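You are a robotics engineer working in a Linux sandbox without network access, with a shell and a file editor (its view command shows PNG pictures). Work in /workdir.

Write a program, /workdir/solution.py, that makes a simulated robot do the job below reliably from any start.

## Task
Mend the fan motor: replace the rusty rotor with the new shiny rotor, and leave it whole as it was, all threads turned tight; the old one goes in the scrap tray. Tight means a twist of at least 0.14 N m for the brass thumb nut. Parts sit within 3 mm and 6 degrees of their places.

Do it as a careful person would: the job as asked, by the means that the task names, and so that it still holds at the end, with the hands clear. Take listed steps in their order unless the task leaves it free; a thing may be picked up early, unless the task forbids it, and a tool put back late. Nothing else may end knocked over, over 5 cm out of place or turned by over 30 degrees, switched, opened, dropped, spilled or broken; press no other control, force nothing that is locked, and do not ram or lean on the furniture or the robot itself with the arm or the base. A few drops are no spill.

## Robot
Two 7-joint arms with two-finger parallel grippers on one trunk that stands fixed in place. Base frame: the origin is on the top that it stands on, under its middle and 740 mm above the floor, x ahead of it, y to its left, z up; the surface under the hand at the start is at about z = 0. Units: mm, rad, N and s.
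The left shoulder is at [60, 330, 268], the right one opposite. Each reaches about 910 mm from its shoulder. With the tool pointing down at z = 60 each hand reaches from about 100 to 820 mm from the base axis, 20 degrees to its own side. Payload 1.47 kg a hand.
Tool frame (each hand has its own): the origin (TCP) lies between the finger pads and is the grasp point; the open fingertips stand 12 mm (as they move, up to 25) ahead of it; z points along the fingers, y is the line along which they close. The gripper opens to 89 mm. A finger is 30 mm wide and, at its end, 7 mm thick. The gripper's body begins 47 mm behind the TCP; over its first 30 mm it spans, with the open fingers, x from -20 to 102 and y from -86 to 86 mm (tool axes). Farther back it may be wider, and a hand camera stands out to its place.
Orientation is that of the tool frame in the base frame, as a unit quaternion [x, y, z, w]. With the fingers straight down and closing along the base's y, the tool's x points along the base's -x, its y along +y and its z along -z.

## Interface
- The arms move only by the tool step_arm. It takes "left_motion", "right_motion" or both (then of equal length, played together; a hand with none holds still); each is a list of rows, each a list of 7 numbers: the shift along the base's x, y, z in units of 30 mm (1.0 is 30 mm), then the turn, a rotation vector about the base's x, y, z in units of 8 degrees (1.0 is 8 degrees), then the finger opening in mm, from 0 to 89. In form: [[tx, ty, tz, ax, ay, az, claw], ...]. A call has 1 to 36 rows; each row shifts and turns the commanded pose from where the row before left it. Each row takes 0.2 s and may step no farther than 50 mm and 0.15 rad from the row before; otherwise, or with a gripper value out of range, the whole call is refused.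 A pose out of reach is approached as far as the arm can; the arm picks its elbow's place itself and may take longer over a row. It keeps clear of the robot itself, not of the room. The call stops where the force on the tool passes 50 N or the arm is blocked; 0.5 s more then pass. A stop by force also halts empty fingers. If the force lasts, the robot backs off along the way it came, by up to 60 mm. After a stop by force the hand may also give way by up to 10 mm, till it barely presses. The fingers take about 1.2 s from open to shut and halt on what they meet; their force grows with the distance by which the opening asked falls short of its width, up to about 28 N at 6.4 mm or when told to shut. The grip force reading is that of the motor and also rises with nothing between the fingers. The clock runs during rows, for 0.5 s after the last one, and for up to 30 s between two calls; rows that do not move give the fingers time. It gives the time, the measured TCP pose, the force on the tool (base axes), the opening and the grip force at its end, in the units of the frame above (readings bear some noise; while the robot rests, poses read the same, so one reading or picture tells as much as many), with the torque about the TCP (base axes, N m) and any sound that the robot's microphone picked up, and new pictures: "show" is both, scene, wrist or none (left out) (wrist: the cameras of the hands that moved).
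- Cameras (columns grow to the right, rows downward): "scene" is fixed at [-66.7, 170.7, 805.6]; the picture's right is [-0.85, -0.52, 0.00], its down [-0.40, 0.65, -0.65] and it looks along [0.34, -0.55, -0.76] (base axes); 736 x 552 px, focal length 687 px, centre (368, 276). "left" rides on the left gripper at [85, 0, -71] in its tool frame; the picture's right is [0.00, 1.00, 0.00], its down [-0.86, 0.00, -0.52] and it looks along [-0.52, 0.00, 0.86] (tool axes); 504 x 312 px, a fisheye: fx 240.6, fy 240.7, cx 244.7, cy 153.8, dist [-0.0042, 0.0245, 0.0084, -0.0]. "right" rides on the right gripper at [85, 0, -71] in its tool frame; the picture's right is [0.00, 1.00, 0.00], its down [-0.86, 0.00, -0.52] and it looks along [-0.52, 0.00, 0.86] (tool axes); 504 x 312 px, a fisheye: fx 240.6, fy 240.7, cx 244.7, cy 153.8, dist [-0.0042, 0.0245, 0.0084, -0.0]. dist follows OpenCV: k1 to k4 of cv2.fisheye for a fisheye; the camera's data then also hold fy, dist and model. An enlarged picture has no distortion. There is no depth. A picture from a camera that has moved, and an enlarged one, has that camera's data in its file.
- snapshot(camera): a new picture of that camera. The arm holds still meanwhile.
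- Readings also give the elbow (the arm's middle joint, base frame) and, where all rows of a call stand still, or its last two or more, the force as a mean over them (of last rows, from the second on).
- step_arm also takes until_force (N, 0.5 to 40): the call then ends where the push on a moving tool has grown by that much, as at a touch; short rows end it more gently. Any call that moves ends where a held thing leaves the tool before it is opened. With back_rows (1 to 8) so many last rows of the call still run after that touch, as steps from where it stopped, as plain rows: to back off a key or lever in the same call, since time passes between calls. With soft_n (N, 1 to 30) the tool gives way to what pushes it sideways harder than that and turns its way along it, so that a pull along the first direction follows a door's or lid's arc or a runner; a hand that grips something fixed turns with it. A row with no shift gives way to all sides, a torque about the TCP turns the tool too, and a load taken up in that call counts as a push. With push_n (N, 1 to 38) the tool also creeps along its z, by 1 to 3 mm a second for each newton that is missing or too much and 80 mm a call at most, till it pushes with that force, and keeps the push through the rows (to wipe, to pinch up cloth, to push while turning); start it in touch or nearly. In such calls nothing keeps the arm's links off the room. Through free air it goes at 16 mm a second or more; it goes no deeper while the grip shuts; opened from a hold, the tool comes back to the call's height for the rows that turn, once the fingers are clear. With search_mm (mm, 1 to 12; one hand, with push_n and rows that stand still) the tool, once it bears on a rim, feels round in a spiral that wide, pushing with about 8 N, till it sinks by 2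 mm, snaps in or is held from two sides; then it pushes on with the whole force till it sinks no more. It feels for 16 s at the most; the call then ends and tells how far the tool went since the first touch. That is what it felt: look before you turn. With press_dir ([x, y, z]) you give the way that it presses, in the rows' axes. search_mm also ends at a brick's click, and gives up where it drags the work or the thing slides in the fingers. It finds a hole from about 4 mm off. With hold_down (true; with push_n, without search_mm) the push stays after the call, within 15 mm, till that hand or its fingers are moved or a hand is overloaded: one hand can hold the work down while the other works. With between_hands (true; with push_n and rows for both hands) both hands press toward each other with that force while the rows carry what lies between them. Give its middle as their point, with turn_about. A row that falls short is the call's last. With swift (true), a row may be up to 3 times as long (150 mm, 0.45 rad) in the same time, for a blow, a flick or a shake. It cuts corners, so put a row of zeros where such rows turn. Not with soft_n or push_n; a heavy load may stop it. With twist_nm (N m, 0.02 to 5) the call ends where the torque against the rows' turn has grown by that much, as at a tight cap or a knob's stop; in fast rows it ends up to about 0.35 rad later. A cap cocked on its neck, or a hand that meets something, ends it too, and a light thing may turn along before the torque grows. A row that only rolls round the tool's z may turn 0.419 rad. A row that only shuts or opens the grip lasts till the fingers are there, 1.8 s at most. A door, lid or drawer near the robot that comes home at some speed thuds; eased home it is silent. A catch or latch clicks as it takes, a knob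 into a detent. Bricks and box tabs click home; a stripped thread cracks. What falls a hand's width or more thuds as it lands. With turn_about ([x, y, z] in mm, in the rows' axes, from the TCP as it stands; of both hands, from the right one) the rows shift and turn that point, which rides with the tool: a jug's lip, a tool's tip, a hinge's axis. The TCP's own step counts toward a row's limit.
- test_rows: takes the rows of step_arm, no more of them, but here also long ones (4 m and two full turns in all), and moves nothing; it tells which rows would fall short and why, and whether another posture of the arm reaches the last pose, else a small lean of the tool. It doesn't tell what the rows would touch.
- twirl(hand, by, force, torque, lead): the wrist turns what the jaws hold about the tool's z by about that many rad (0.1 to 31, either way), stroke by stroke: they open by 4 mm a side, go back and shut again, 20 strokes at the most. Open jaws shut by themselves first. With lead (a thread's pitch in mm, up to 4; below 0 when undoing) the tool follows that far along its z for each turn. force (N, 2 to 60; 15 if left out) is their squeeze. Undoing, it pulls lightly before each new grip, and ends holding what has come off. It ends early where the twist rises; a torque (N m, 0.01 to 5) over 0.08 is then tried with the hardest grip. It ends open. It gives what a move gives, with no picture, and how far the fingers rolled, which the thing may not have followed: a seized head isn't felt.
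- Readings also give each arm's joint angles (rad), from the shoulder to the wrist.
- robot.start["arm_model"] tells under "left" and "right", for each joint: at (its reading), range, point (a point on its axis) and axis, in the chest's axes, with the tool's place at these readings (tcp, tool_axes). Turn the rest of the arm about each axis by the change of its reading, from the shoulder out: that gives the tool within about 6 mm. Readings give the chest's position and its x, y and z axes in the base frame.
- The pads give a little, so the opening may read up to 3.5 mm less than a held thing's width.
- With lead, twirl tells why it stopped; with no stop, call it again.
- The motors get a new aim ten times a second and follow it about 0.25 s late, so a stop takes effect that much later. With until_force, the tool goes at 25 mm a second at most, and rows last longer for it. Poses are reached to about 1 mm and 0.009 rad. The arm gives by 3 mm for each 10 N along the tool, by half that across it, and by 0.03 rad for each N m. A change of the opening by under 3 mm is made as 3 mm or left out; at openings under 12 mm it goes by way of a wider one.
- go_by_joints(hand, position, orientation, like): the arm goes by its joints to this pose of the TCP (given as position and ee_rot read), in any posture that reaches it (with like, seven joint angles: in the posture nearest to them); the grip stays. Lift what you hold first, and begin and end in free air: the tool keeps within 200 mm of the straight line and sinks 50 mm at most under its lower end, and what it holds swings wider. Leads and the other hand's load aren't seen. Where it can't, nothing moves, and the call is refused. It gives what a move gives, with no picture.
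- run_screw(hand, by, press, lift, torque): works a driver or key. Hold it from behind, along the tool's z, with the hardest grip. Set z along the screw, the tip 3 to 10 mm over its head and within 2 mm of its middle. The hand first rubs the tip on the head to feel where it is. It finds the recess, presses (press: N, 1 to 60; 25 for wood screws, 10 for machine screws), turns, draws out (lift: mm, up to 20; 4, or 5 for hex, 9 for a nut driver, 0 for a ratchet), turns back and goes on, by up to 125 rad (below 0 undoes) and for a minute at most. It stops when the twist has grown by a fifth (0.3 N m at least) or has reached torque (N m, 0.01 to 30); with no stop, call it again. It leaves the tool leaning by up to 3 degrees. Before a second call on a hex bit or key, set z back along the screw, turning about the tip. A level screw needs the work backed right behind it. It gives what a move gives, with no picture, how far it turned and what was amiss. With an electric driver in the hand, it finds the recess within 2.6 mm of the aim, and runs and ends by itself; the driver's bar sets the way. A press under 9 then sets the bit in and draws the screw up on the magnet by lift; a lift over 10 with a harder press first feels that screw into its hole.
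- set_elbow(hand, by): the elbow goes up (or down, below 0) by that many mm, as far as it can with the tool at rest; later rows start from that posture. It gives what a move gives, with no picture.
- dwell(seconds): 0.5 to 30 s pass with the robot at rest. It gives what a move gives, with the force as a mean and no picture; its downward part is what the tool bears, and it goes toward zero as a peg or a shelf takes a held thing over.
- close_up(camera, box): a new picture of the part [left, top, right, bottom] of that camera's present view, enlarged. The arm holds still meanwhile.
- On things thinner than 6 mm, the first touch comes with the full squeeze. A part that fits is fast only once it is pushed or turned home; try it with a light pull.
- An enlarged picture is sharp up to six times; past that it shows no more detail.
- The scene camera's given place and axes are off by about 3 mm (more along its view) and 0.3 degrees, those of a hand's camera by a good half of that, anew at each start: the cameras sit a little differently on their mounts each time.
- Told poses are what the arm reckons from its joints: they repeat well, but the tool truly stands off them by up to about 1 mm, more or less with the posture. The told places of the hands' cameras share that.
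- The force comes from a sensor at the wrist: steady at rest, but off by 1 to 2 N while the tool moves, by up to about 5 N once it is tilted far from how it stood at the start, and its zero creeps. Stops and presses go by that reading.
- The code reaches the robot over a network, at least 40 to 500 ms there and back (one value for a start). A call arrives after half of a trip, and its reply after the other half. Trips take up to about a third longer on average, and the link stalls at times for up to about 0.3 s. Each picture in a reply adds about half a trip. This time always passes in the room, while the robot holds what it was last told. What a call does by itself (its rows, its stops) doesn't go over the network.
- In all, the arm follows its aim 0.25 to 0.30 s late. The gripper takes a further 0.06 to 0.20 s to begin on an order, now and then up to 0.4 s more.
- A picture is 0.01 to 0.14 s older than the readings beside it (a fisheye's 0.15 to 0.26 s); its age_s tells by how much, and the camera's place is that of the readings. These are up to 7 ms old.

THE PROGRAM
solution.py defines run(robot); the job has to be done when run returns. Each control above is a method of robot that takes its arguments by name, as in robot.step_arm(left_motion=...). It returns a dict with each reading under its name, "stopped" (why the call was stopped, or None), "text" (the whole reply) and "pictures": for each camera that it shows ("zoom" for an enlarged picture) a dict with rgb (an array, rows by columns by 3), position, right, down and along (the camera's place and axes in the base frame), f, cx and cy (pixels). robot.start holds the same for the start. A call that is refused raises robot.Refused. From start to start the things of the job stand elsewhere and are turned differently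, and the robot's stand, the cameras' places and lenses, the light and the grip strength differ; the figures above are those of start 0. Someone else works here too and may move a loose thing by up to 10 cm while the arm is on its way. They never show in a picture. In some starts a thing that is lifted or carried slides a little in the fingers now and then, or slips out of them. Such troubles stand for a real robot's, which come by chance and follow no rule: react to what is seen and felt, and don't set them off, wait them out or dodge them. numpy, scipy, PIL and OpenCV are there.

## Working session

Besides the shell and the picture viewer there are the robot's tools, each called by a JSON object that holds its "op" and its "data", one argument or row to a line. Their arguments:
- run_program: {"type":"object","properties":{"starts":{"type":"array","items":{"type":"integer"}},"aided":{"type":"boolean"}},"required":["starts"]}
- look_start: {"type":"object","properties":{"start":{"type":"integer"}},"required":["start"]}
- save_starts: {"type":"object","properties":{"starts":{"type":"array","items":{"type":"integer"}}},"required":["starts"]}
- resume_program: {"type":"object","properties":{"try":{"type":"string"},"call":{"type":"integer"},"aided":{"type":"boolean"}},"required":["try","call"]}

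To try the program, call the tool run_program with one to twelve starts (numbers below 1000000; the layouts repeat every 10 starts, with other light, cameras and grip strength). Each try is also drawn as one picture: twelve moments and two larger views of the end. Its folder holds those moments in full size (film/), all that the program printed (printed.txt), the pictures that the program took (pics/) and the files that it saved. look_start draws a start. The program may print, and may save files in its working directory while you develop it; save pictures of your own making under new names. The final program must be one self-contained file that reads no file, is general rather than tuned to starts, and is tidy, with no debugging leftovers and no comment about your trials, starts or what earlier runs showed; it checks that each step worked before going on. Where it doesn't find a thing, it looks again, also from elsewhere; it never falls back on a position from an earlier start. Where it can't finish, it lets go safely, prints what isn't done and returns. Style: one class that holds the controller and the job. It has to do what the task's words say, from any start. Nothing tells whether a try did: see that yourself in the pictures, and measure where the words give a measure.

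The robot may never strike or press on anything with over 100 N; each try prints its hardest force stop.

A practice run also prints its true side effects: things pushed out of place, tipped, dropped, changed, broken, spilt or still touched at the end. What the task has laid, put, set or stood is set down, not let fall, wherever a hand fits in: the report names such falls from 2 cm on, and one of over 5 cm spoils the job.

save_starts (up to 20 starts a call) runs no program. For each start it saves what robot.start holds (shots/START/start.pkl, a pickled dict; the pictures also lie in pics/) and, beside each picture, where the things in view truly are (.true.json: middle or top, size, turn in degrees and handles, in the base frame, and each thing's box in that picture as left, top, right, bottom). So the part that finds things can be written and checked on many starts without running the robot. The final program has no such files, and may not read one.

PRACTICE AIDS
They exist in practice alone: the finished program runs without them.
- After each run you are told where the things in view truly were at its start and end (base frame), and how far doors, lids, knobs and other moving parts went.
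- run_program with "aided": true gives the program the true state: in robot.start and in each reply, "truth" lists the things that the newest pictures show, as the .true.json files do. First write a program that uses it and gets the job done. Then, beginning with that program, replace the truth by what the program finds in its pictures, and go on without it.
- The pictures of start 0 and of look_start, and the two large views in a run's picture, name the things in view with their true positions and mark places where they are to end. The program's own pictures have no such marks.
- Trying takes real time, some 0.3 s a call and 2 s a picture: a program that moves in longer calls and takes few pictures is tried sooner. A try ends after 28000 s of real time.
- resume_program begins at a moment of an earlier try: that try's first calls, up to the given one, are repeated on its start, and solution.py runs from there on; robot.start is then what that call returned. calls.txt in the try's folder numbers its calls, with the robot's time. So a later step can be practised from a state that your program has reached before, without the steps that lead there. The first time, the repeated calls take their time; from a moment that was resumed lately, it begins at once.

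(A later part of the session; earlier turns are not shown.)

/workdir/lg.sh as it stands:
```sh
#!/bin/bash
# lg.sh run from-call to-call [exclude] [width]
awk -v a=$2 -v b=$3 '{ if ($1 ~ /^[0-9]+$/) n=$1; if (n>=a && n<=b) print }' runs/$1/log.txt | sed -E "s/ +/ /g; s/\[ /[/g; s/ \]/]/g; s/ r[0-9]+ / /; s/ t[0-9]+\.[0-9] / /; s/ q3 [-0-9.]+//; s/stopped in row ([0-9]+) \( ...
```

{"op": "run_program", "data": {
  "starts": [90,91,92,93,94,95,96,97,98,99,100,101],
  "aided": true
}}

```text
start 90: the program ran to its end; ended at 758 s after 517 calls; force stops 0; side effects: none; picture: runs/034_start90/film.png
truly, at the start (base frame, mm): fan motor body middle [207.0, -288.0, 63.0], turned -92.0 degrees; shiny rotor middle [272.0, -86.0, 75.0], turned -88.0 degrees; motor end cover middle [207.0, -288.0, 111.0], turned -92.0 degrees; brass thumb nut middle [209.0, -241.0, 122.0], turned -92.0 degrees; brass thumb nut middle [206.0, -336.0, 122.0], turned -92.0 degrees; rusty rotor middle [207.0, -288.0, 103.0], turned -92.0 degrees; scrap tray top [231.0, -563.0, 4.0], turned -109.0 degrees; scrap tray middle [231.0, -563.0, 16.0], turned -109.0 degrees; blue work t-shirt middle [464.0, 145.0, 43.0], its own corners (two of the hem, then the upper outer ends) [[587.0, 86.0, 2.0], [471.0, 148.0, 1.0], [486.0, 278.0, 1.0], [481.0, 35.0, 1.0]], the middle of its top edge [345.0, 170.0, 4.0], 14% lying open; fan motor leaflet middle [473.0, -287.0, 133.0], turned -84.0 degrees; motor parts rest middle [215.0, -34.0, 15.0], turned -88.0 degrees
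truly, at the end (base frame, mm): fan motor body middle [206.0, -289.0, 63.0], turned -93.0 degrees; shiny rotor middle [206.0, -289.0, 103.0], turned -136.0 degrees; motor end cover middle [206.0, -289.0, 111.0], turned -93.0 degrees; brass thumb nut middle [208.0, -241.0, 123.0], turned -164.0 degrees; brass thumb nut middle [203.0, -337.0, 123.0], turned -172.0 degrees; rusty rotor middle [236.0, -550.0, 26.0], turned 161.0 degrees; scrap tray top [231.0, -563.0, 4.0], turned -109.0 degrees; fan motor leaflet middle [473.0, -287.0, 133.0], turned -84.0 degrees; motor parts rest middle [215.0, -34.0, 15.0], turned -88.0 degrees; scrap tray middle [231.0, -563.0, 16.0], turned -109.0 degrees; blue work t-shirt middle [464.0, 145.0, 43.0], its own corners (two of the hem, then the upper outer ends) [[587.0, 86.0, 2.0], [471.0, 148.0, 1.0], [486.0, 278.0, 1.0], [481.0, 35.0, 1.0]], the middle of its top edge [345.0, 170.0, 4.0], 14% lying open
calls 517 t 758.3 real 2118

start 91: the program ran to its end; ended at 304 s after 1022 calls; force stops 0; side effects: none; picture: runs/034_start91/film.png
truly, at the start (base frame, mm): fan motor body middle [189.0, -61.0, 63.0], turned -91.0 degrees; shiny rotor middle [203.0, 101.0, 75.0], turned -85.0 degrees; motor end cover middle [189.0, -61.0, 111.0], turned -91.0 degrees; brass thumb nut middle [191.0, -13.0, 122.0], turned -91.0 degrees; brass thumb nut middle [188.0, -109.0, 122.0], turned -91.0 degrees; rusty rotor middle [189.0, -61.0, 103.0], turned -91.0 degrees; scrap tray top [250.0, -376.0, 4.0], turned -84.0 degrees; fan motor leaflet middle [422.0, -18.0, 133.0], turned -80.0 degrees; scrap tray middle [250.0, -376.0, 16.0], turned -84.0 degrees; motor parts rest middle [143.0, 151.0, 15.0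], turned -85.0 degrees
truly, at the end (base frame, mm): fan motor body middle [189.0, -61.0, 63.0], turned -91.0 degrees; shiny rotor middle [203.0, 101.0, 75.0], turned -85.0 degrees; motor end cover middle [189.0, -61.0, 111.0], turned -91.0 degrees; brass thumb nut middle [190.0, -13.0, 127.0], turned -17.0 degrees; brass thumb nut middle [188.0, -109.0, 122.0], turned -91.0 degrees; rusty rotor middle [189.0, -61.0, 103.0], turned -91.0 degrees; scrap tray top [250.0, -376.0, 4.0], turned -84.0 degrees; fan motor leaflet middle [422.0, -18.0, 133.0], turned -80.0 degrees; motor parts rest middle [143.0, 151.0, 15.0], turned -85.0 degrees; blue work t-shirt middle [436.0, 358.0, 43.0], its own corners (two of the hem, then the upper outer ends) [[560.0, 302.0, 2.0], [442.0, 360.0, 1.0], [454.0, 491.0, 1.0], [456.0, 247.0, 1.0]], the middle of its top edge [316.0, 379.0, 4.0], 14% lying open
Stopped: there is no room to put the first nut down. Not done: take off the first nut, take off the second nut, take off the cover, take off the spacer, scrap the rusty rotor, fit the shiny rotor, fit the spacer, fit the cover, screw on the second nut, screw on the first nut
calls 1022 t 303.4 real 1419

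start 92: the program ran to its end; ended at 1036 s after 1980 calls; force stops 0; side effects: none; picture: runs/034_start92/film.png
truly, at the start (base frame, mm): fan motor body middle [261.0, -281.0, 63.0], turned -86.0 degrees; shiny rotor middle [268.0, -54.0, 75.0], turned -76.0 degrees; motor end cover middle [261.0, -281.0, 111.0], turned -86.0 degrees; brass thumb nut middle [258.0, -234.0, 122.0], turned -86.0 degrees; brass thumb nut middle [265.0, -329.0, 122.0], turned -86.0 degrees; rusty rotor middle [261.0, -281.0, 103.0], turned -86.0 degrees; scrap tray top [269.0, -518.0, 4.0], turned -81.0 degrees; fan motor leaflet middle [465.0, -229.0, 133.0], turned -82.0 degrees; blue work t-shirt middle [457.0, 137.0, 43.0], its own corners (two of the hem, then the upper outer ends) [[582.0, 83.0, 2.0], [463.0, 140.0, 1.0], [474.0, 271.0, 1.0], [478.0, 27.0, 1.0]], the middle of its top edge [338.0, 157.0, 4.0], 14% lying open; motor parts rest middle [201.0, -15.0, 15.0], turned -76.0 degrees; scrap tray middle [269.0, -518.0, 16.0], turned -81.0 degrees
truly, at the end (base frame, mm): fan motor body middle [261.0, -282.0, 63.0], turned -86.0 degrees; shiny rotor middle [261.0, -67.0, 71.0], turned 158.0 degrees; nylon spacer middle [191.0, 60.0, 18.0], turned -103.0 degrees; motor end cover middle [169.0, -20.0, 31.0], turned -32.0 degrees; brass thumb nut middle [240.0, 140.0, 8.0], turned -86.0 degrees; brass thumb nut middle [400.0, -590.0, 8.0], turned 140.0 degrees; rusty rotor middle [267.0, -505.0, 26.0], turned -171.0 degrees; scrap tray top [269.0, -518.0, 4.0], turned -81.0 degrees; motor parts rest middle [200.0, -14.0, 15.0], turned -76.0 degrees; fan motor leaflet middle [465.0, -229.0, 133.0], turned -82.0 degrees; blue work t-shirt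 middle [457.0, 137.0, 43.0], its own corners (two of the hem, then the upper outer ends) [[582.0, 83.0, 2.0], [463.0, 140.0, 1.0], [474.0, 271.0, 1.0], [478.0, 27.0, 1.0]], the middle of its top edge [338.0, 157.0, 4.0], 14% lying open
the spacer slipped out of the fingers
Stopped: the shiny rotor cannot be set down. Not done: fit the shiny rotor, fit the spacer, fit the cover, screw on the second nut, screw on the first nut
calls 1980 t 1035.5 real 3494

start 93: the program ran to its end; ended at 671 s after 373 calls; force stops 0; side effects: none; picture: runs/034_start93/film.png
truly, at the start (base frame, mm): fan motor body middle [185.0, -146.0, 63.0], turned -70.0 degrees; shiny rotor middle [251.0, 100.0, 75.0], turned -87.0 degrees; motor end cover middle [185.0, -146.0, 111.0], turned -70.0 degrees; brass thumb nut middle [168.0, -101.0, 122.0], turned -70.0 degrees; brass thumb nut middle [201.0, -191.0, 122.0], turned -70.0 degrees; rusty rotor middle [185.0, -146.0, 103.0], turned -70.0 degrees; scrap tray top [192.0, -399.0, 4.0], turned -89.0 degrees; fan motor leaflet middle [430.0, -140.0, 133.0], turned -96.0 degrees; scrap tray middle [192.0, -399.0, 16.0], turned -89.0 degrees; blue work t-shirt middle [481.0, 287.0, 43.0], its own corners (two of the hem, then the upper outer ends) [[596.0, 214.0, 2.0], [487.0, 289.0, 1.0], [518.0, 417.0, 1.0], [485.0, 175.0, 1.0]], the middle of its top edge [366.0, 325.0, 4.0], 14% lying open; motor parts rest middle [192.0, 152.0, 15.0], turned -87.0 degrees
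truly, at the end (base frame, mm): fan motor body middle [185.0, -146.0, 63.0], turned -70.0 degrees; shiny rotor middle [185.0, -146.0, 103.0], turned -98.0 degrees; motor end cover middle [185.0, -146.0, 111.0], turned -70.0 degrees; brass thumb nut middle [168.0, -101.0, 123.0], turned -50.0 degrees; brass thumb nut middle [202.0, -191.0, 123.0], turned -169.0 degrees; rusty rotor middle [194.0, -413.0, 26.0], turned -179.0 degrees; scrap tray top [192.0, -399.0, 4.0], turned -89.0 degrees; fan motor leaflet middle [430.0, -140.0, 133.0], turned -96.0 degrees; motor parts rest middle [192.0, 152.0, 15.0], turned -87.0 degrees; scrap tray middle [192.0, -399.0, 16.0], turned -89.0 degrees; blue work t-shirt middle [481.0, 287.0, 43.0], its own corners (two of the hem, then the upper outer ends) [[596.0, 214.0, 2.0], [487.0, 289.0, 1.0], [518.0, 417.0, 1.0], [485.0, 175.0, 1.0]], the middle of its top edge [366.0, 325.0, 4.0], 14% lying open
calls 373 t 671.2 real 1864

start 94: the program ran to its end; ended at 1426 s after 687 calls; force stops 0; side effects: none; picture: runs/034_start94/film.png
truly, at the start (base frame, mm): fan motor body middle [219.0, 93.0, 63.0], turned -84.0 degrees; shiny rotor middle [286.0, 328.0, 75.0], turned -94.0 degrees; motor end cover middle [219.0, 93.0, 111.0], turned -84.0 degrees; brass thumb nut middle [214.0, 141.0, 122.0], turned -84.0 degrees; brass thumb nut middle [225.0, 45.0, 122.0], turned -84.0 degrees; rusty rotor middle [219.0, 93.0, 103.0], turned -84.0 degrees; scrap tray top [186.0, -169.0, 4.0], turned -93.0 degrees; fan motor leaflet middle [451.0, 85.0, 133.0], turned -94.0 degrees; scrap tray middle [186.0, -169.0, 16.0], turned -93.0 degrees; motor parts rest middle [235.0, 387.0, 15.0], turned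 -94.0 degrees; blue work t-shirt middle [518.0, 467.0, 43.0], its own corners (two of the hem, then the upper outer ends) [[629.0, 387.0, 2.0], [525.0, 468.0, 1.0], [562.0, 594.0, 1.0], [516.0, 355.0, 1.0]], the middle of its top edge [405.0, 511.0, 4.0], 14% lying open
truly, at the end (base frame, mm): fan motor body middle [220.0, 93.0, 63.0], turned -83.0 degrees; shiny rotor middle [220.0, 93.0, 103.0], turned 135.0 degrees; motor end cover middle [220.0, 94.0, 111.0], turned -83.0 degrees; brass thumb nut middle [356.0, 673.0, 10.0], turned -106.0 degrees; brass thumb nut middle [226.0, 46.0, 123.0], turned 164.0 degrees; rusty rotor middle [185.0, -155.0, 26.0], turned 176.0 degrees; scrap tray top [186.0, -169.0, 4.0], turned -93.0 degrees; blue work t-shirt middle [518.0, 467.0, 43.0], its own corners (two of the hem, then the upper outer ends) [[629.0, 387.0, 2.0], [525.0, 468.0, 1.0], [562.0, 594.0, 1.0], [516.0, 355.0, 1.0]], the middle of its top edge [405.0, 511.0, 4.0], 14% lying open; motor parts rest middle [235.0, 387.0, 15.0], turned -94.0 degrees
the first nut slipped out of the fingers
the first nut slipped out of the fingers
Stopped: the first nut cannot be picked up. Not done: screw on the first nut
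calls 684 t 1425.9 real 2837

start 95: the program ran to its end; ended at 1129 s after 2555 calls; force stops 0; side effects: none; picture: runs/034_start95/film.png
truly, at the start (base frame, mm): fan motor body middle [210.0, -261.0, 63.0], turned -92.0 degrees; shiny rotor middle [257.0, -70.0, 75.0], turned -70.0 degrees; motor end cover middle [210.0, -261.0, 111.0], turned -92.0 degrees; brass thumb nut middle [212.0, -213.0, 122.0], turned -92.0 degrees; brass thumb nut middle [209.0, -309.0, 122.0], turned -92.0 degrees; rusty rotor middle [210.0, -261.0, 103.0], turned -92.0 degrees; scrap tray top [253.0, -564.0, 4.0], turned -86.0 degrees; scrap tray middle [253.0, -564.0, 16.0], turned -86.0 degrees; fan motor leaflet middle [485.0, -229.0, 133.0], turned -87.0 degrees; blue work t-shirt middle [443.0, 166.0, 43.0], its own corners (two of the hem, then the upper outer ends) [[568.0, 113.0, 2.0], [449.0, 169.0, 1.0], [458.0, 300.0, 1.0], [466.0, 56.0, 1.0]], the middle of its top edge [323.0, 185.0, 4.0], 14% lying open
truly, at the end (base frame, mm): fan motor body middle [210.0, -261.0, 63.0], turned -92.0 degrees; shiny rotor middle [210.0, -261.0, 103.0], turned -101.0 degrees; motor end cover middle [210.0, -261.0, 111.0], turned -92.0 degrees; brass thumb nut middle [212.0, -213.0, 123.0], turned -172.0 degrees; brass thumb nut middle [209.0, -309.0, 123.0], turned 172.0 degrees; rusty rotor middle [252.0, -548.0, 26.0], turned -176.0 degrees; scrap tray top [253.0, -564.0, 4.0], turned -86.0 degrees; motor parts rest middle [186.0, -37.0, 15.0], turned -70.0 degrees; fan motor leaflet middle [485.0, -229.0, 133.0], turned -87.0 degrees; blue work t-shirt middle [443.0, 166.0, 43.0], its own corners (two of the hem, then the upper outer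 ends) [[568.0, 113.0, 2.0], [449.0, 169.0, 1.0], [458.0, 300.0, 1.0], [466.0, 56.0, 1.0]], the middle of its top edge [323.0, 185.0, 4.0], 14% lying open; scrap tray middle [253.0, -564.0, 16.0], turned -86.0 degrees
calls 2555 t 1128.7 real 4414

start 96: the program ran to its end; ended at 679 s after 381 calls; force stops 0; side effects: none; picture: runs/034_start96/film.png
truly, at the start (base frame, mm): fan motor body middle [252.0, -264.0, 63.0], turned -78.0 degrees; shiny rotor middle [240.0, -85.0, 75.0], turned -90.0 degrees; motor end cover middle [252.0, -264.0, 111.0], turned -78.0 degrees; brass thumb nut middle [242.0, -217.0, 122.0], turned -78.0 degrees; brass thumb nut middle [262.0, -311.0, 122.0], turned -78.0 degrees; rusty rotor middle [252.0, -264.0, 103.0], turned -78.0 degrees; scrap tray top [281.0, -554.0, 4.0], turned -91.0 degrees; blue work t-shirt middle [462.0, 152.0, 43.0], its own corners (two of the hem, then the upper outer ends) [[586.0, 96.0, 2.0], [468.0, 155.0, 1.0], [480.0, 285.0, 1.0], [482.0, 42.0, 1.0]], the middle of its top edge [343.0, 174.0, 4.0], 14% lying open; fan motor leaflet middle [456.0, -293.0, 133.0], turned -88.0 degrees; scrap tray middle [281.0, -554.0, 16.0], turned -91.0 degrees; motor parts rest middle [185.0, -30.0, 15.0], turned -90.0 degrees
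truly, at the end (base frame, mm): fan motor body middle [252.0, -264.0, 63.0], turned -78.0 degrees; shiny rotor middle [252.0, -264.0, 103.0], turned -124.0 degrees; motor end cover middle [252.0, -264.0, 111.0], turned -79.0 degrees; brass thumb nut middle [242.0, -217.0, 123.0], turned -156.0 degrees; brass thumb nut middle [261.0, -311.0, 123.0], turned -94.0 degrees; rusty rotor middle [281.0, -541.0, 26.0], turned 179.0 degrees; scrap tray top [281.0, -554.0, 4.0], turned -91.0 degrees; fan motor leaflet middle [456.0, -293.0, 133.0], turned -88.0 degrees; motor parts rest middle [185.0, -30.0, 15.0], turned -90.0 degrees; blue work t-shirt middle [462.0, 152.0, 43.0], its own corners (two of the hem, then the upper outer ends) [[586.0, 96.0, 2.0], [468.0, 155.0, 1.0], [480.0, 285.0, 1.0], [482.0, 42.0, 1.0]], the middle of its top edge [343.0, 174.0, 4.0], 14% lying open; scrap tray middle [281.0, -554.0, 16.0], turned -91.0 degrees
calls 381 t 678.5 real 1932

start 97: the program ran to its end; ended at 1096 s after 647 calls; force stops 0; side effects: none; picture: runs/034_start97/film.png
truly, at the start (base frame, mm): fan motor body middle [205.0, -322.0, 63.0], turned -78.0 degrees; shiny rotor middle [229.0, -110.0, 75.0], turned -87.0 degrees; motor end cover middle [205.0, -322.0, 111.0], turned -78.0 degrees; brass thumb nut middle [194.0, -275.0, 122.0], turned -78.0 degrees; brass thumb nut middle [215.0, -368.0, 122.0], turned -78.0 degrees; rusty rotor middle [205.0, -322.0, 103.0], turned -78.0 degrees; scrap tray top [202.0, -551.0, 4.0], turned -66.0 degrees; blue work t-shirt middle [473.0, 119.0, 43.0], its own corners (two of the hem, then the upper outer ends) [[592.0, 53.0, 2.0], [479.0, 121.0, 1.0], [501.0, 250.0, 1.0], [484.0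, 7.0, 1.0]], the middle of its top edge [355.0, 150.0, 4.0], 14% lying open; fan motor leaflet middle [470.0, -298.0, 133.0], turned -73.0 degrees; scrap tray middle [202.0, -551.0, 16.0], turned -66.0 degrees; motor parts rest middle [171.0, -57.0, 15.0], turned -87.0 degrees
truly, at the end (base frame, mm): fan motor body middle [205.0, -322.0, 63.0], turned -78.0 degrees; shiny rotor middle [204.0, -322.0, 103.0], turned -151.0 degrees; motor end cover middle [205.0, -322.0, 111.0], turned -77.0 degrees; brass thumb nut middle [194.0, -275.0, 123.0], turned -125.0 degrees; brass thumb nut middle [215.0, -369.0, 123.0], turned -164.0 degrees; rusty rotor middle [207.0, -563.0, 26.0], turned -156.0 degrees; scrap tray top [202.0, -551.0, 4.0], turned -66.0 degrees; fan motor leaflet middle [470.0, -298.0, 133.0], turned -73.0 degrees; motor parts rest middle [171.0, -57.0, 15.0], turned -87.0 degrees; scrap tray middle [202.0, -551.0, 16.0], turned -66.0 degrees; brown return box inner wall middle [101.0, -294.0, -148.0], turned to -0.0 degrees (shut 90.0, open 0.0); blue work t-shirt middle [473.0, 119.0, 43.0], its own corners (two of the hem, then the upper outer ends) [[592.0, 53.0, 2.0], [479.0, 121.0, 1.0], [501.0, 250.0, 1.0], [484.0, 7.0, 1.0]], the middle of its top edge [355.0, 150.0, 4.0], 14% lying open
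truly, parts that move: brown return box inner wall turns from 90 (shut) to 0 (open) degrees: -0 at the start, -0 to -0 on the way, -0 at the end
the first nut slipped out of the fingers
the first nut slipped out of the fingers
the second nut slipped out of the fingers
calls 647 t 1095.7 real 2599

start 98: the program ran to its end; ended at 870 s after 1629 calls; force stops 0; side effects: none; picture: runs/034_start98/film.png
truly, at the start (base frame, mm): fan motor body middle [232.0, -304.0, 63.0], turned -104.0 degrees; shiny rotor middle [263.0, -70.0, 75.0], turned -77.0 degrees; motor end cover middle [232.0, -304.0, 111.0], turned -104.0 degrees; brass thumb nut middle [243.0, -257.0, 122.0], turned -104.0 degrees; brass thumb nut middle [220.0, -350.0, 122.0], turned -104.0 degrees; rusty rotor middle [232.0, -304.0, 103.0], turned -104.0 degrees; scrap tray top [231.0, -517.0, 4.0], turned -87.0 degrees; fan motor leaflet middle [470.0, -291.0, 133.0], turned -81.0 degrees; blue work t-shirt middle [458.0, 139.0, 43.0], its own corners (two of the hem, then the upper outer ends) [[583.0, 84.0, 2.0], [464.0, 141.0, 1.0], [475.0, 272.0, 1.0], [480.0, 29.0, 1.0]], the middle of its top edge [338.0, 158.0, 4.0], 14% lying open; motor parts rest middle [197.0, -28.0, 15.0], turned -77.0 degrees; scrap tray middle [231.0, -517.0, 16.0], turned -87.0 degrees
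truly, at the end (base frame, mm): fan motor body middle [232.0, -304.0, 63.0], turned -104.0 degrees; shiny rotor middle [232.0, -304.0, 103.0], turned -120.0 degrees; motor end cover middle [232.0, -304.0, 111.0], turned -103.0 degrees; brass thumb nut middle [243.0, -257.0, 123.0], turned 179.0 degrees; brass thumb nut middle [221.0, -350.0, 123.0], turned 178.0 degrees; rusty rotor middle [230.0, -504.0, 26.0], turned -177.0 degrees; scrap tray top [231.0, -517.0, 4.0], turned -87.0 degrees; fan motor leaflet middle [470.0, -291.0, 133.0], turned -81.0 degrees; motor parts rest middle [197.0, -28.0, 15.0], turned -77.0 degrees; scrap tray middle [231.0, -517.0, 16.0], turned -87.0 degrees; blue work t-shirt middle [458.0, 139.0, 43.0], its own corners (two of the hem, then the upper outer ends) [[583.0, 84.0, 2.0], [464.0, 141.0, 1.0], [475.0, 272.0, 1.0], [480.0, 29.0, 1.0]], the middle of its top edge [338.0, 158.0, 4.0], 14% lying open
calls 1629 t 869.8 real 2970

start 99: the program ran to its end; ended at 851 s after 418 calls; force stops 0; side effects: none; picture: runs/034_start99/film.png
truly, at the start (base frame, mm): fan motor body middle [226.0, 43.0, 63.0], turned -112.0 degrees; shiny rotor middle [277.0, 247.0, 75.0], turned -92.0 degrees; motor end cover middle [226.0, 43.0, 111.0], turned -112.0 degrees; brass thumb nut middle [245.0, 88.0, 122.0], turned -112.0 degrees; brass thumb nut middle [208.0, -1.0, 122.0], turned -112.0 degrees; rusty rotor middle [226.0, 43.0, 103.0], turned -112.0 degrees; scrap tray top [169.0, -186.0, 4.0], turned -90.0 degrees; fan motor leaflet middle [459.0, 43.0, 133.0], turned -99.0 degrees; motor parts rest middle [224.0, 305.0, 15.0], turned -92.0 degrees
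truly, at the end (base frame, mm): fan motor body middle [227.0, 43.0, 63.0], turned -112.0 degrees; shiny rotor middle [227.0, 43.0, 103.0], turned -102.0 degrees; motor end cover middle [227.0, 43.0, 111.0], turned -112.0 degrees; brass thumb nut middle [245.0, 88.0, 123.0], turned -111.0 degrees; brass thumb nut middle [208.0, -1.0, 123.0], turned 168.0 degrees; rusty rotor middle [168.0, -172.0, 26.0], turned 180.0 degrees; scrap tray top [169.0, -186.0, 4.0], turned -90.0 degrees; fan motor leaflet middle [459.0, 43.0, 133.0], turned -99.0 degrees; motor parts rest middle [224.0, 305.0, 15.0], turned -92.0 degrees; scrap tray middle [169.0, -186.0, 16.0], turned -90.0 degrees
the first nut slipped out of the fingers
calls 415 t 851.2 real 2182

start 100: the program ran to its end; ended at 740 s after 426 calls; force stops 0; side effects: none; picture: runs/034_start100/film.png
truly, at the start (base frame, mm): fan motor body middle [207.0, -288.0, 63.0], turned -92.0 degrees; shiny rotor middle [272.0, -86.0, 75.0], turned -88.0 degrees; motor end cover middle [207.0, -288.0, 111.0], turned -92.0 degrees; brass thumb nut middle [209.0, -241.0, 122.0], turned -92.0 degrees; brass thumb nut middle [206.0, -336.0, 122.0], turned -92.0 degrees; rusty rotor middle [207.0, -288.0, 103.0], turned -92.0 degrees; scrap tray top [231.0, -563.0, 4.0], turned -109.0 degrees; fan motor leaflet middle [473.0, -287.0, 133.0], turned -84.0 degrees; scrap tray middle [231.0, -563.0, 16.0], turned -109.0 degrees; motor parts rest middle [215.0, -34.0, 15.0], turned -88.0 degrees; blue work t-shirt middle [464.0, 145.0, 43.0], its own corners (two of the hem, then the upper outer ends) [[587.0, 86.0, 2.0], [471.0, 148.0, 1.0], [486.0, 278.0, 1.0], [481.0, 35.0, 1.0]], the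 middle of its top edge [345.0, 170.0, 4.0], 14% lying open
truly, at the end (base frame, mm): fan motor body middle [207.0, -289.0, 63.0], turned -93.0 degrees; shiny rotor middle [207.0, -288.0, 103.0], turned -151.0 degrees; motor end cover middle [207.0, -289.0, 111.0], turned -93.0 degrees; brass thumb nut middle [209.0, -241.0, 123.0], turned -172.0 degrees; brass thumb nut middle [205.0, -337.0, 123.0], turned -175.0 degrees; rusty rotor middle [237.0, -544.0, 26.0], turned 161.0 degrees; scrap tray top [231.0, -563.0, 4.0], turned -109.0 degrees; fan motor leaflet middle [473.0, -287.0, 133.0], turned -84.0 degrees; motor parts rest middle [215.0, -34.0, 15.0], turned -88.0 degrees; scrap tray middle [231.0, -563.0, 16.0], turned -109.0 degrees; blue work t-shirt middle [464.0, 145.0, 43.0], its own corners (two of the hem, then the upper outer ends) [[587.0, 86.0, 2.0], [471.0, 148.0, 1.0], [486.0, 278.0, 1.0], [481.0, 35.0, 1.0]], the middle of its top edge [345.0, 170.0, 4.0], 14% lying open
calls 426 t 739.9 real 2046

start 101: the program ran to its end; ended at 375 s after 473 calls; force stops 1, the hardest at 64 N; side effects: none; picture: runs/034_start101/film.png
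truly, at the start (base frame, mm): fan motor body middle [189.0, -61.0, 63.0], turned -91.0 degrees; shiny rotor middle [203.0, 101.0, 75.0], turned -85.0 degrees; motor end cover middle [189.0, -61.0, 111.0], turned -91.0 degrees; brass thumb nut middle [191.0, -13.0, 122.0], turned -91.0 degrees; brass thumb nut middle [188.0, -109.0, 122.0], turned -91.0 degrees; rusty rotor middle [189.0, -61.0, 103.0], turned -91.0 degrees; scrap tray top [250.0, -376.0, 4.0], turned -84.0 degrees; fan motor leaflet middle [422.0, -18.0, 133.0], turned -80.0 degrees; scrap tray middle [250.0, -376.0, 16.0], turned -84.0 degrees; motor parts rest middle [143.0, 151.0, 15.0], turned -85.0 degrees
truly, at the end (base frame, mm): fan motor body middle [189.0, -61.0, 63.0], turned -91.0 degrees; shiny rotor middle [203.0, 101.0, 75.0], turned -85.0 degrees; motor end cover middle [189.0, -61.0, 111.0], turned -91.0 degrees; brass thumb nut middle [145.0, -630.0, 8.0], turned -12.0 degrees; brass thumb nut middle [188.0, -109.0, 122.0], turned -91.0 degrees; rusty rotor middle [189.0, -61.0, 103.0], turned -91.0 degrees; scrap tray top [250.0, -376.0, 4.0], turned -84.0 degrees; scrap tray middle [250.0, -376.0, 16.0], turned -84.0 degrees; blue work t-shirt middle [436.0, 358.0, 43.0], its own corners (two of the hem, then the upper outer ends) [[560.0, 302.0, 2.0], [442.0, 360.0, 1.0], [454.0, 491.0, 1.0], [456.0, 247.0, 1.0]], the middle of its top edge [316.0, 379.0, 4.0], 14% lying open
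the first nut slipped out of the fingers
Stopped: the hand cannot get to a place. Not done: take off the first nut, take off the second nut, take off the cover, take off the spacer, scrap the rusty rotor, fit the shiny rotor, fit the spacer, fit the cover, screw on the second nut, screw on the first nut
calls 473 t 375.3 real 1064
```

```bash
cd /workdir; for r in 90 91 92 93 94 95 96 97 98 99 100 101; do echo $r $(grep -c " test " runs/034_start$r/log.txt) $(grep -c " test every" runs/034_start$r/log.txt); done | tr '\n' ';'; echo; grep -h " test " runs/034_start{91,92,95,98}/log.txt | sed -E 's/^ *[0-9]+ //; s/[0-9]+(\.[0-9]+)? (mm|deg|rad)/N \2/g' | cut -c1-150 | sort | uniq -c | sort -rn | head -12; ./lg.sh 034_start91 20 75 'close_up|-> fit|-> search' 190 | head -50
```

```text
90 158 19;91 971 5;92 1660 12;93 19 18;94 60 60;95 2206 18;96 18 18;97 42 41;98 1291 18;99 22 22;100 80 18;101 337 16;
   2549 test right hand would fall short: row 1, 2, 3, 4 (row 1: the arm would meet the robot's body; short by N mm and N rad; another posture of the arm reac
   2233 test right hand would fall short: row 1, 2, 3, 4 (row 1: joint 2, 7 at its end (1 is at the shoulder); short by N mm and N rad; another posture of the
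    902 test right hand would fall short: row 1, 2 (row 1: the arm would meet the robot's body; short by N mm and N rad; another posture of the arm reaches th
    366 test right hand would fall short: row 1, 2 (row 1: joint 2, 7 at its end (1 is at the shoulder); short by N mm and N rad; another posture of the arm r
     53 test every row is in reach
     24 test right hand would fall short: row 1, 2, 4 (row 1: joint 2, 7 at its end (1 is at the shoulder); short by N mm and N rad; another posture of the ar
      1 test right hand would fall short: row 1, 2, 4 (row 1: the arm would meet the robot's body; short by N mm and N rad; another posture of the arm reaches
 -> best ([203.35 102.17 12.] yaw0.0 0.93) 
 -> best ([191.71 209.15 0.] yaw0.0 1.00) 
== plan_spots
== choose_spot cover
== upright_grip cover [250. -570. 0.] (14 12)
 22 test every row is in reach
 -> upright_grip => ([250. -570. 55.] yaw-51.6 40)
 -> choose_spot => ([250. -570. 55.] yaw-51.6 40)
== choose_spot spacer
== upright_grip spacer [160. 70. 10.] (14 12)
== upright_grip spacer [150. 80. 10.] (14 12)
== upright_grip spacer [120. 70. 10.] (14 12)
== upright_grip spacer [110. 70. 10.] (14 12)
== upright_grip spacer [380. -360. 0.] (14 12)
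 23 test every row is in reach
 -> upright_grip => ([380. -360. 31.4] yaw-80.4 28)
 -> choose_spot => ([380. -360. 31.4] yaw-80.4 28)
== choose_spot first nut
== upright_grip first nut [380. -420. 0.] (14 12)
 24 test every row is in reach
 -> upright_grip => ([380. -420. 28.] yaw-60.7 32)
 -> choose_spot => ([380. -420. 28.] yaw-60.7 32)
== choose_spot second nut
== upright_grip second nut [380. -490. 0.] (14 12)
 25 test every row is in reach
 -> upright_grip => ([380. -490. 28.] yaw-56.6 32)
 -> choose_spot => ([380. -490. 28.] yaw-56.6 32)
== take_off first nut
== take_out first nut
== unscrew first nut
== visit_motor
 26 go_b [189.1 -61.4 279.9] yaw64.3/tilt0.2 F [-0.2 0.3 0.1] T [-0.04 -0.02 0.01] op 88.8 0.1 
== grip_on_stud first nut 0 1
 29 step4 [191.1 -13.7 197.1] yaw67.6/tilt0.4 F [-0.1 -0.1 0.2] T [0.02 -0.02 0.01] op 31.9 0.1 
== stroke_range first nut
 30 test every row is in reach
 -> stroke_range => 140
== sight first nut 4
 -> sight => True
 33 step6 [191.8 -13.3 197.4] yaw-72.6 F [-0.2 0.4 0.2] T [-0.04 -0.03 0.01] op 31.9 0.1 
== close_on first nut
 34 step1 [191.2 -12.2 196.9] yaw-72.5 F [-0.1 0.2 -0.1] T [-0.02 -0.01 0.01] op 31.9 0.0 
 35 step2 [190.9 -13. 143.1] yaw-72.5 F [-0.1 0.2 0.2] T [-0.03 -0.01 0.] op 31.9 0.1 uf4 
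 36 step2 [190.9 -13.1 143.2] yaw-72.5 F [0.5 1.2 0.] T [-0.03 0.1 -0.04] op 21.6 27.7 
 T nut (191,-13,123,-91,0) (188,-109,122,-91,0)
 -> close_on => True
 -> grip_on_stud => 280
 37 step15 [190.8 -13.1 143.9] yaw-152.3/tilt0.2 F [-0.1 0.4 -3.6] T [0. 0.02 0.01] op 21.6 27.6 
 T nut (191,-13,123,-171,0) (188,-109,122,-91,0)
 38 step14 [191.1 -13. 144.] yaw-72.8/tilt0.1 F [0. 0.1 0.1] T [0. 0. 0.01] op 30.5 0.1 
```

```bash
cd /workdir && for r in 92 94 97 99 101; do ./ev.sh 034_start$r | cut -c1-1500; echo; done
```

```text
034_start92 1771:SLIP  | 1834:HOLD shiny rotor [-1.6, -0.4, 23.7] t0 | 1842:spiral | 1847:spiral | 1852:spiral | 1855:insert-(shiny rotor [) | 1863:spiral | 1868:spiral | 1873:spiral | 1876:insert-(shiny rotor [) | 1885:spiral | 1890:spiral | 1895:spiral | 1898:insert-(shiny rotor [266.4) | 1907:spiral | 1912:spiral | 1917:spiral | 1920:insert-(shiny rotor [265.6) | 1929:spiral | 1934:spiral | 1939:spiral | 1942:insert-(shiny rotor [265.6) | 1951:spiral | 1956:spiral | 1959:spiral | 1962:insert-(shiny rotor [265.5) | 1971:spiral | 1974:spiral

034_start94 1:short | 147:REFUSED | 151:REFUSED | 163:REFUSED | 246:spiral | 246:HOLD cover [0.5, -0.1, 0.5] t4 | 253:spiral | 285:spiral | 338:heard: thud | 338:SLIP  | 343:sight-(first nut 12) | 358:HOLD first nut [-1.9, 0.1, -0.1] t25 | 363:SLIP 

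034_start97 12:short | 53:heard: thud | 53:SLIP  | 58:sight-(first nut 12) | 59:sight_stray-() | 65:sight-(first nut 12) | 66:sight_stray-() | 72:sight-(first nut 12) | 105:sight-(first nut 12) | 136:HOLD first nut [3.5, -0.1, -3.9] t90 | 150:sight-(first nut 12) | 170:SLIP  | 176:sight-(first nut 12) | 177:sight_stray-() | 183:sight-(first nut 12) | 184:sight_stray-() | 250:HOLD second nut [0.1, 0.4, 2.7] t0 | 343:HOLD shiny rotor [-0.3, -0.1, 3.3] t1 | 387:sight-(cover 5) | 391:sight-(cover 12) | 399:sight-(cover 12) | 425:spiral | 448:heard: thud | 448:SLIP  | 481:insert-(second nut [) | 485:insert-(second nut [) | 490:HOLD second nut [-2.5, 0.2, -0.6] t1 | 510:HOLD second nut [0.3, -0.5, 3.0] t0 | 513:insert-(second nut [) | 517:insert-(second nut [) | 524:HOLD second nut [-0.1, 0.3, 5.3] t0 | 550:spiral

034_start99 1:short | 3:short | 8:REFUSED | 56:heard: thud | 56:SLIP  | 180:REFUSED | 192:REFUSED | 274:spiral | 274:HOLD cover [-0.2, 0.3, 5.0] t0 | 277:sight-(cover 6) | 374:spiral

034_start101 377:heard: thud | 377:SLIP  | 382:sight-(first nut 12) | 383:sight_stray-() | 389:sight-(first nut 12) | 390:sight_stray-() | 414:close_on-(first nut) | 428:sight-(first nut 12) | 441:HOLD first nut [0.8, -0.3, -0.2] t180 | 456:sight-(first nut 12)
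```

```bash
cd /workdir && ./lg.sh 034_start92 1826 1857 'test|close_up|-> fit|-> search' 175; grep -E "^18[2-9]|^19" runs/034_start92/hold.txt | awk '{print $1,$4,$5,$6,$7,$8}' | awk 'NR<8 || NR%12==0' | tr '\n' ';'; ./lg.sh 034_start92 1972 1990 'test|close_up|-> fit|-> search' 150
```

```text
 1826 step6 [266.1 -54.4 280.2] yaw173.0/tilt0.1 F [0.4 0. -0.8] T [0. 0.07 0.] op 25.2 0.1 
 1827 step2 [268.3 -52.9 196.3] yaw173.0 F [0.4 -0.2 -0.6] T [0.03 0.06 0.01] op 25.2 0.1 
 1828 step1 [268.4 -52.9 176.7] yaw173.0/tilt0.1 F [0.7 -0.4 -0.7] T [0.05 0.12 0.01] op 25.2 0.0 uf5 
== sight shiny rotor 5
 -> sight => True
== close_on shiny rotor
 1831 step1 [267. -53.1 176.5] yaw173.1/tilt0.2 F [0.6 -0.3 -0.9] T [0.04 0.1 0.01] op 25.2 0.1 
 1832 step2 [266.6 -53.1 126.2] yaw173.1/tilt0.2 F [1.1 -0.5 -0.7] T [0.08 0.18 0.01] op 25.2 0.0 uf4 
 1833 step2 [266.6 -53.4 126.2] yaw173.1/tilt0.1 F [0.5 -1. -0.6] T [-0.05 0.13 0.] op 7.6 28.0 
 -> close_on => True
 1834 step1 [266.6 -53.6 151.4] yaw173.1/tilt0.1 F [0.4 -0.1 -3.8] T [0.01 0.06 0.] op 7.6 27.7 uf9 
 T shiny rotor (268,-54,76,-79,0)
== visit_motor
 1835 step4 [266.3 -53.4 279.8] yaw173.1/tilt0.2 F [0.6 -0.3 -3.5] T [0.06 0.07 0.02] op 7.6 28.0 
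 T shiny rotor (268,-53,204,-79,0)
 1836 go_b [260.3 -282.7 280.] yaw13.4/tilt0.2 F [0.7 -0.1 -3.9] T [0.02 0.13 0.] op 7.6 27.3 
 T shiny rotor (258,-283,202,119,1)
== insert shiny rotor [260.83 -281.59 40.] (-2 8)
 1839 step1 [260.1 -281.1 274.8] yaw13.6/tilt0.2 F [0.1 0. -3.7] T [0. 0.01 0.01] op 7.6 28.1 
 T shiny rotor (258,-282,197,119,1)
 1840 step2 [260.9 -280.8 224.7] yaw13.6/tilt0.3 F [0.4 0. -3.8] T [0. 0.07 0.01] op 7.6 28.0 
 T shiny rotor (259,-282,147,119,1)
 1841 step20 [261. -280.5 180.3] yaw13.6/tilt0.3 F [0.6 0. -3.1] T [0. 0.01 0.01] op 7.6 28.2 uf4 TOUCH14
 T shiny rotor (260,-281,103,119,1)
 1842 step2 [261. -281. 180.] yaw15.6/tilt0.5 F [0.9 -1. -0.5] T [-0.08 -0.05 0.01] op 7.6 27.8 {'push_n': 4, 'search_mm': 3} the right tool went since the first touch: [-0.1,
 T shiny rotor (260,-281,103,121,1)
 1843 step1 [260.7 -281. 180.1] yaw15.6/tilt0.6 F [0.7 -0.8 -2.7] T [0. 0.01 0.01] op 7.6 28.0 
 1844 step8 [260.9 -281.1 180.] yaw15.6/tilt0.6 F [1.2 -0.7 -3.1] T [0.06 -0.01 0.] op 7.6 27.7 uf4 TOUCH2
 1845 step1 [260.6 -281.4 181.9] yaw15.6/tilt0.7 F [1. -0.3 -3.8] T [0.03 0.13 0.01] op 7.6 27.6 uf9 
 T shiny rotor (260,-281,105,120,1)
 1846 step1 [260.4 -281.2 181.8] yaw13.4/tilt0.4 F [0.6 -0.2 -3.8] T [0.06 0.14 0.01] op 7.6 27.6 uf6 
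 T shiny rotor (260,-282,105,118,1)
 1847 step2 [261.3 -281.6 179.9] yaw14.7/tilt0.7 F [1.3 0.5 1.4] T [0.08 0.05 0.01] op 7.6 27.9 {'push_n': 4, 'search_mm': 4} the right tool went since the first touch: [0.4, 
 T shiny rotor (260,-281,103,119,0)
 1848 step1 [261. -281.6 179.9] yaw14.7/tilt0.5 F [0.3 -0.6 -0.6] T [0.04 0.15 0.02] op 7.6 27.9 
 T shiny rotor (260,-282,103,119,0)
 1849 step8 [261.5 -281.5 179.9] yaw14.7/tilt0.6 F [0.9 -0.5 -3.3] T [0.05 0.07 0.01] op 7.6 28.3 uf4 TOUCH3
 1850 step1 [261.5 -281.5 181.9] yaw14.7/tilt0.7 F [0.7 -0.4 -3.5] T [0.04 0.1 0.] op 7.6 28.1 uf9 
 T shiny rotor (260,-282,105,119,0)
 1851 step1 [261.1 -281.9 182.] yaw13.7/tilt0.2 F [0.8 0.4 -4.] T [0.11 0.01 0.] op 7.6 27.6 uf6 
 T shiny rotor (260,-282,105,118,0)
 1852 step2 [260.7 -279.9 179.6] yaw14.9/tilt0.3 F [0.8 -1.3 -0.5] T [-0.08 0.06 -0.01] op 7.6 28.2 {'push_n': 4, 'search_mm': 6} the right tool went since the first touch: [-
 T shiny rotor (260,-281,103,119,1)
 1853 step1 [260.7 -280. 179.6] yaw14.9/tilt0.4 F [1.5 -1. -0.9] T [-0.03 0.05 -0.01] op 7.6 28.0 
 1854 step8 [260.7 -280.2 179.6] yaw14.9/tilt0.5 F [0.7 -0.3 -3.] T [-0.01 0.01 0.] op 7.6 27.8 uf4 TOUCH2
 1855 step2 [260.3 -280.1 225.2] yaw14.9/tilt0.6 F [0.1 -0.2 -3.6] T [0.03 0.03 -0.01] op 7.6 27.5 uf9 
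 T shiny rotor (260,-281,148,119,1)
 -> insert => False
== visit_motor
 1856 step2 [260.8 -280.1 279.7] yaw14.9/tilt0.5 F [0.6 0.3 -3.4] T [-0.03 0.07 0.] op 7.6 27.8 
 T shiny rotor (260,-281,203,119,1)
 1857 go_b [260.3 -281.7 279.9] yaw13.7/tilt0.4 F [1. -0.2 -3.7] T [0.03 0.17 0.] op 7.6 28.0 
 T shiny rotor (260,-283,203,118,2)
1834 [-1.6 -0.4 23.7] tilt 0;1835 [-1.7 0.4 24.1] tilt 0;1836 [-2.6 -0.1 26.3] tilt 1;1837 [-2.8 -0. 26.3] tilt 1;1839 [-2.6 0.5 26.1] tilt 1;1840 [-2.1 0.4 26. ] tilt;1841 [-1.1 -0. 25.6] tilt 1;1846 [-0.5 1.2 25.1] tilt 1;1858 [-0.6 0.8 25.2] tilt 2;1871 [-0.6 1.3 25.1] tilt 2;1884 [-0.4 0.1 24.4] tilt 1;1896 [-3.2 1.6 23.3] tilt 3;1909 [-4.8 -0.3 22.9] tilt 4;1921 [-7.3 0.6 22.8] tilt 7;1934 [-10.3 0.5 21. ] tilt;1947 [-8.4 0.4 20.7] tilt 8;1959 [-14.7 -0.9 18.7] tilt 16;1972 [-12.4 0.2 18.2] tilt 13; 1972 step1 [265.9 -55.7 141.9] yaw54.3/tilt0.2 F [0.6 -0.5 -0.1] T [0.03 0.08 0.] op 7.6 27.6 
 T shiny rotor (259,-66,72,158,13)
 1973 step6 [265.6 -55.1 141.3] yaw54.3/tilt0.2 F [0.5 -0.8 -2.9] T [0.07 0.07 0.] op 7.6 27.7 uf4 TOUCH2
 T shiny rotor (258,-66,71,158,14)
 1974 step2 [269.3 -56.8 141.3] yaw54.1/tilt0.2 F [0.4 1.4 1.9] T [0.15 0.05 -0.02] op 7.6 27.7 {'push_n': 4, 'search_mm': 4} the right tool went sinc
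 T shiny rotor (261,-67,71,158,14)
 T cover (169,-20,31,-32,0)
 1975 step1 [268.8 -57.2 141.5] yaw54.0/tilt0.2 F [0.7 0.4 -0.9] T [0.12 0.07 -0.01] op 7.6 27.9 
 T shiny rotor (261,-68,71,158,14)
 1976 step6 [268.9 -57.2 141.] yaw54.1/tilt0.4 F [-0.2 -0.5 -2.5] T [0.08 0.02 -0.02] op 7.6 27.9 uf4 TOUCH2
== release
 1977 step2 [268.9 -57.2 141.] yaw54.1/tilt0.4 F [0. -0.6 -0.6] T [0.09 0. -0.01] op 25.9 0.1 
 T shiny rotor (261,-67,71,158,15)
 1978 step3 [268.8 -57.1 197.5] yaw54.1/tilt0.3 F [0.3 -0.2 -1.1] T [0.04 0.06 0.] op 25.9 0.0 
 -> insert => True
 1979 step2 [268.7 -57.2 197.2] yaw54.1/tilt0.4 F [0.4 -0.3 -1.2] T [0.04 0.08 0.] op 40.0 0.0 
 1980 step3 [268.6 -57.6 280.8] yaw54.1/tilt0.3 F [0.4 -0.5 -0.8] T [0.06 0.06 -0.01] op 40.0 0.1 
```

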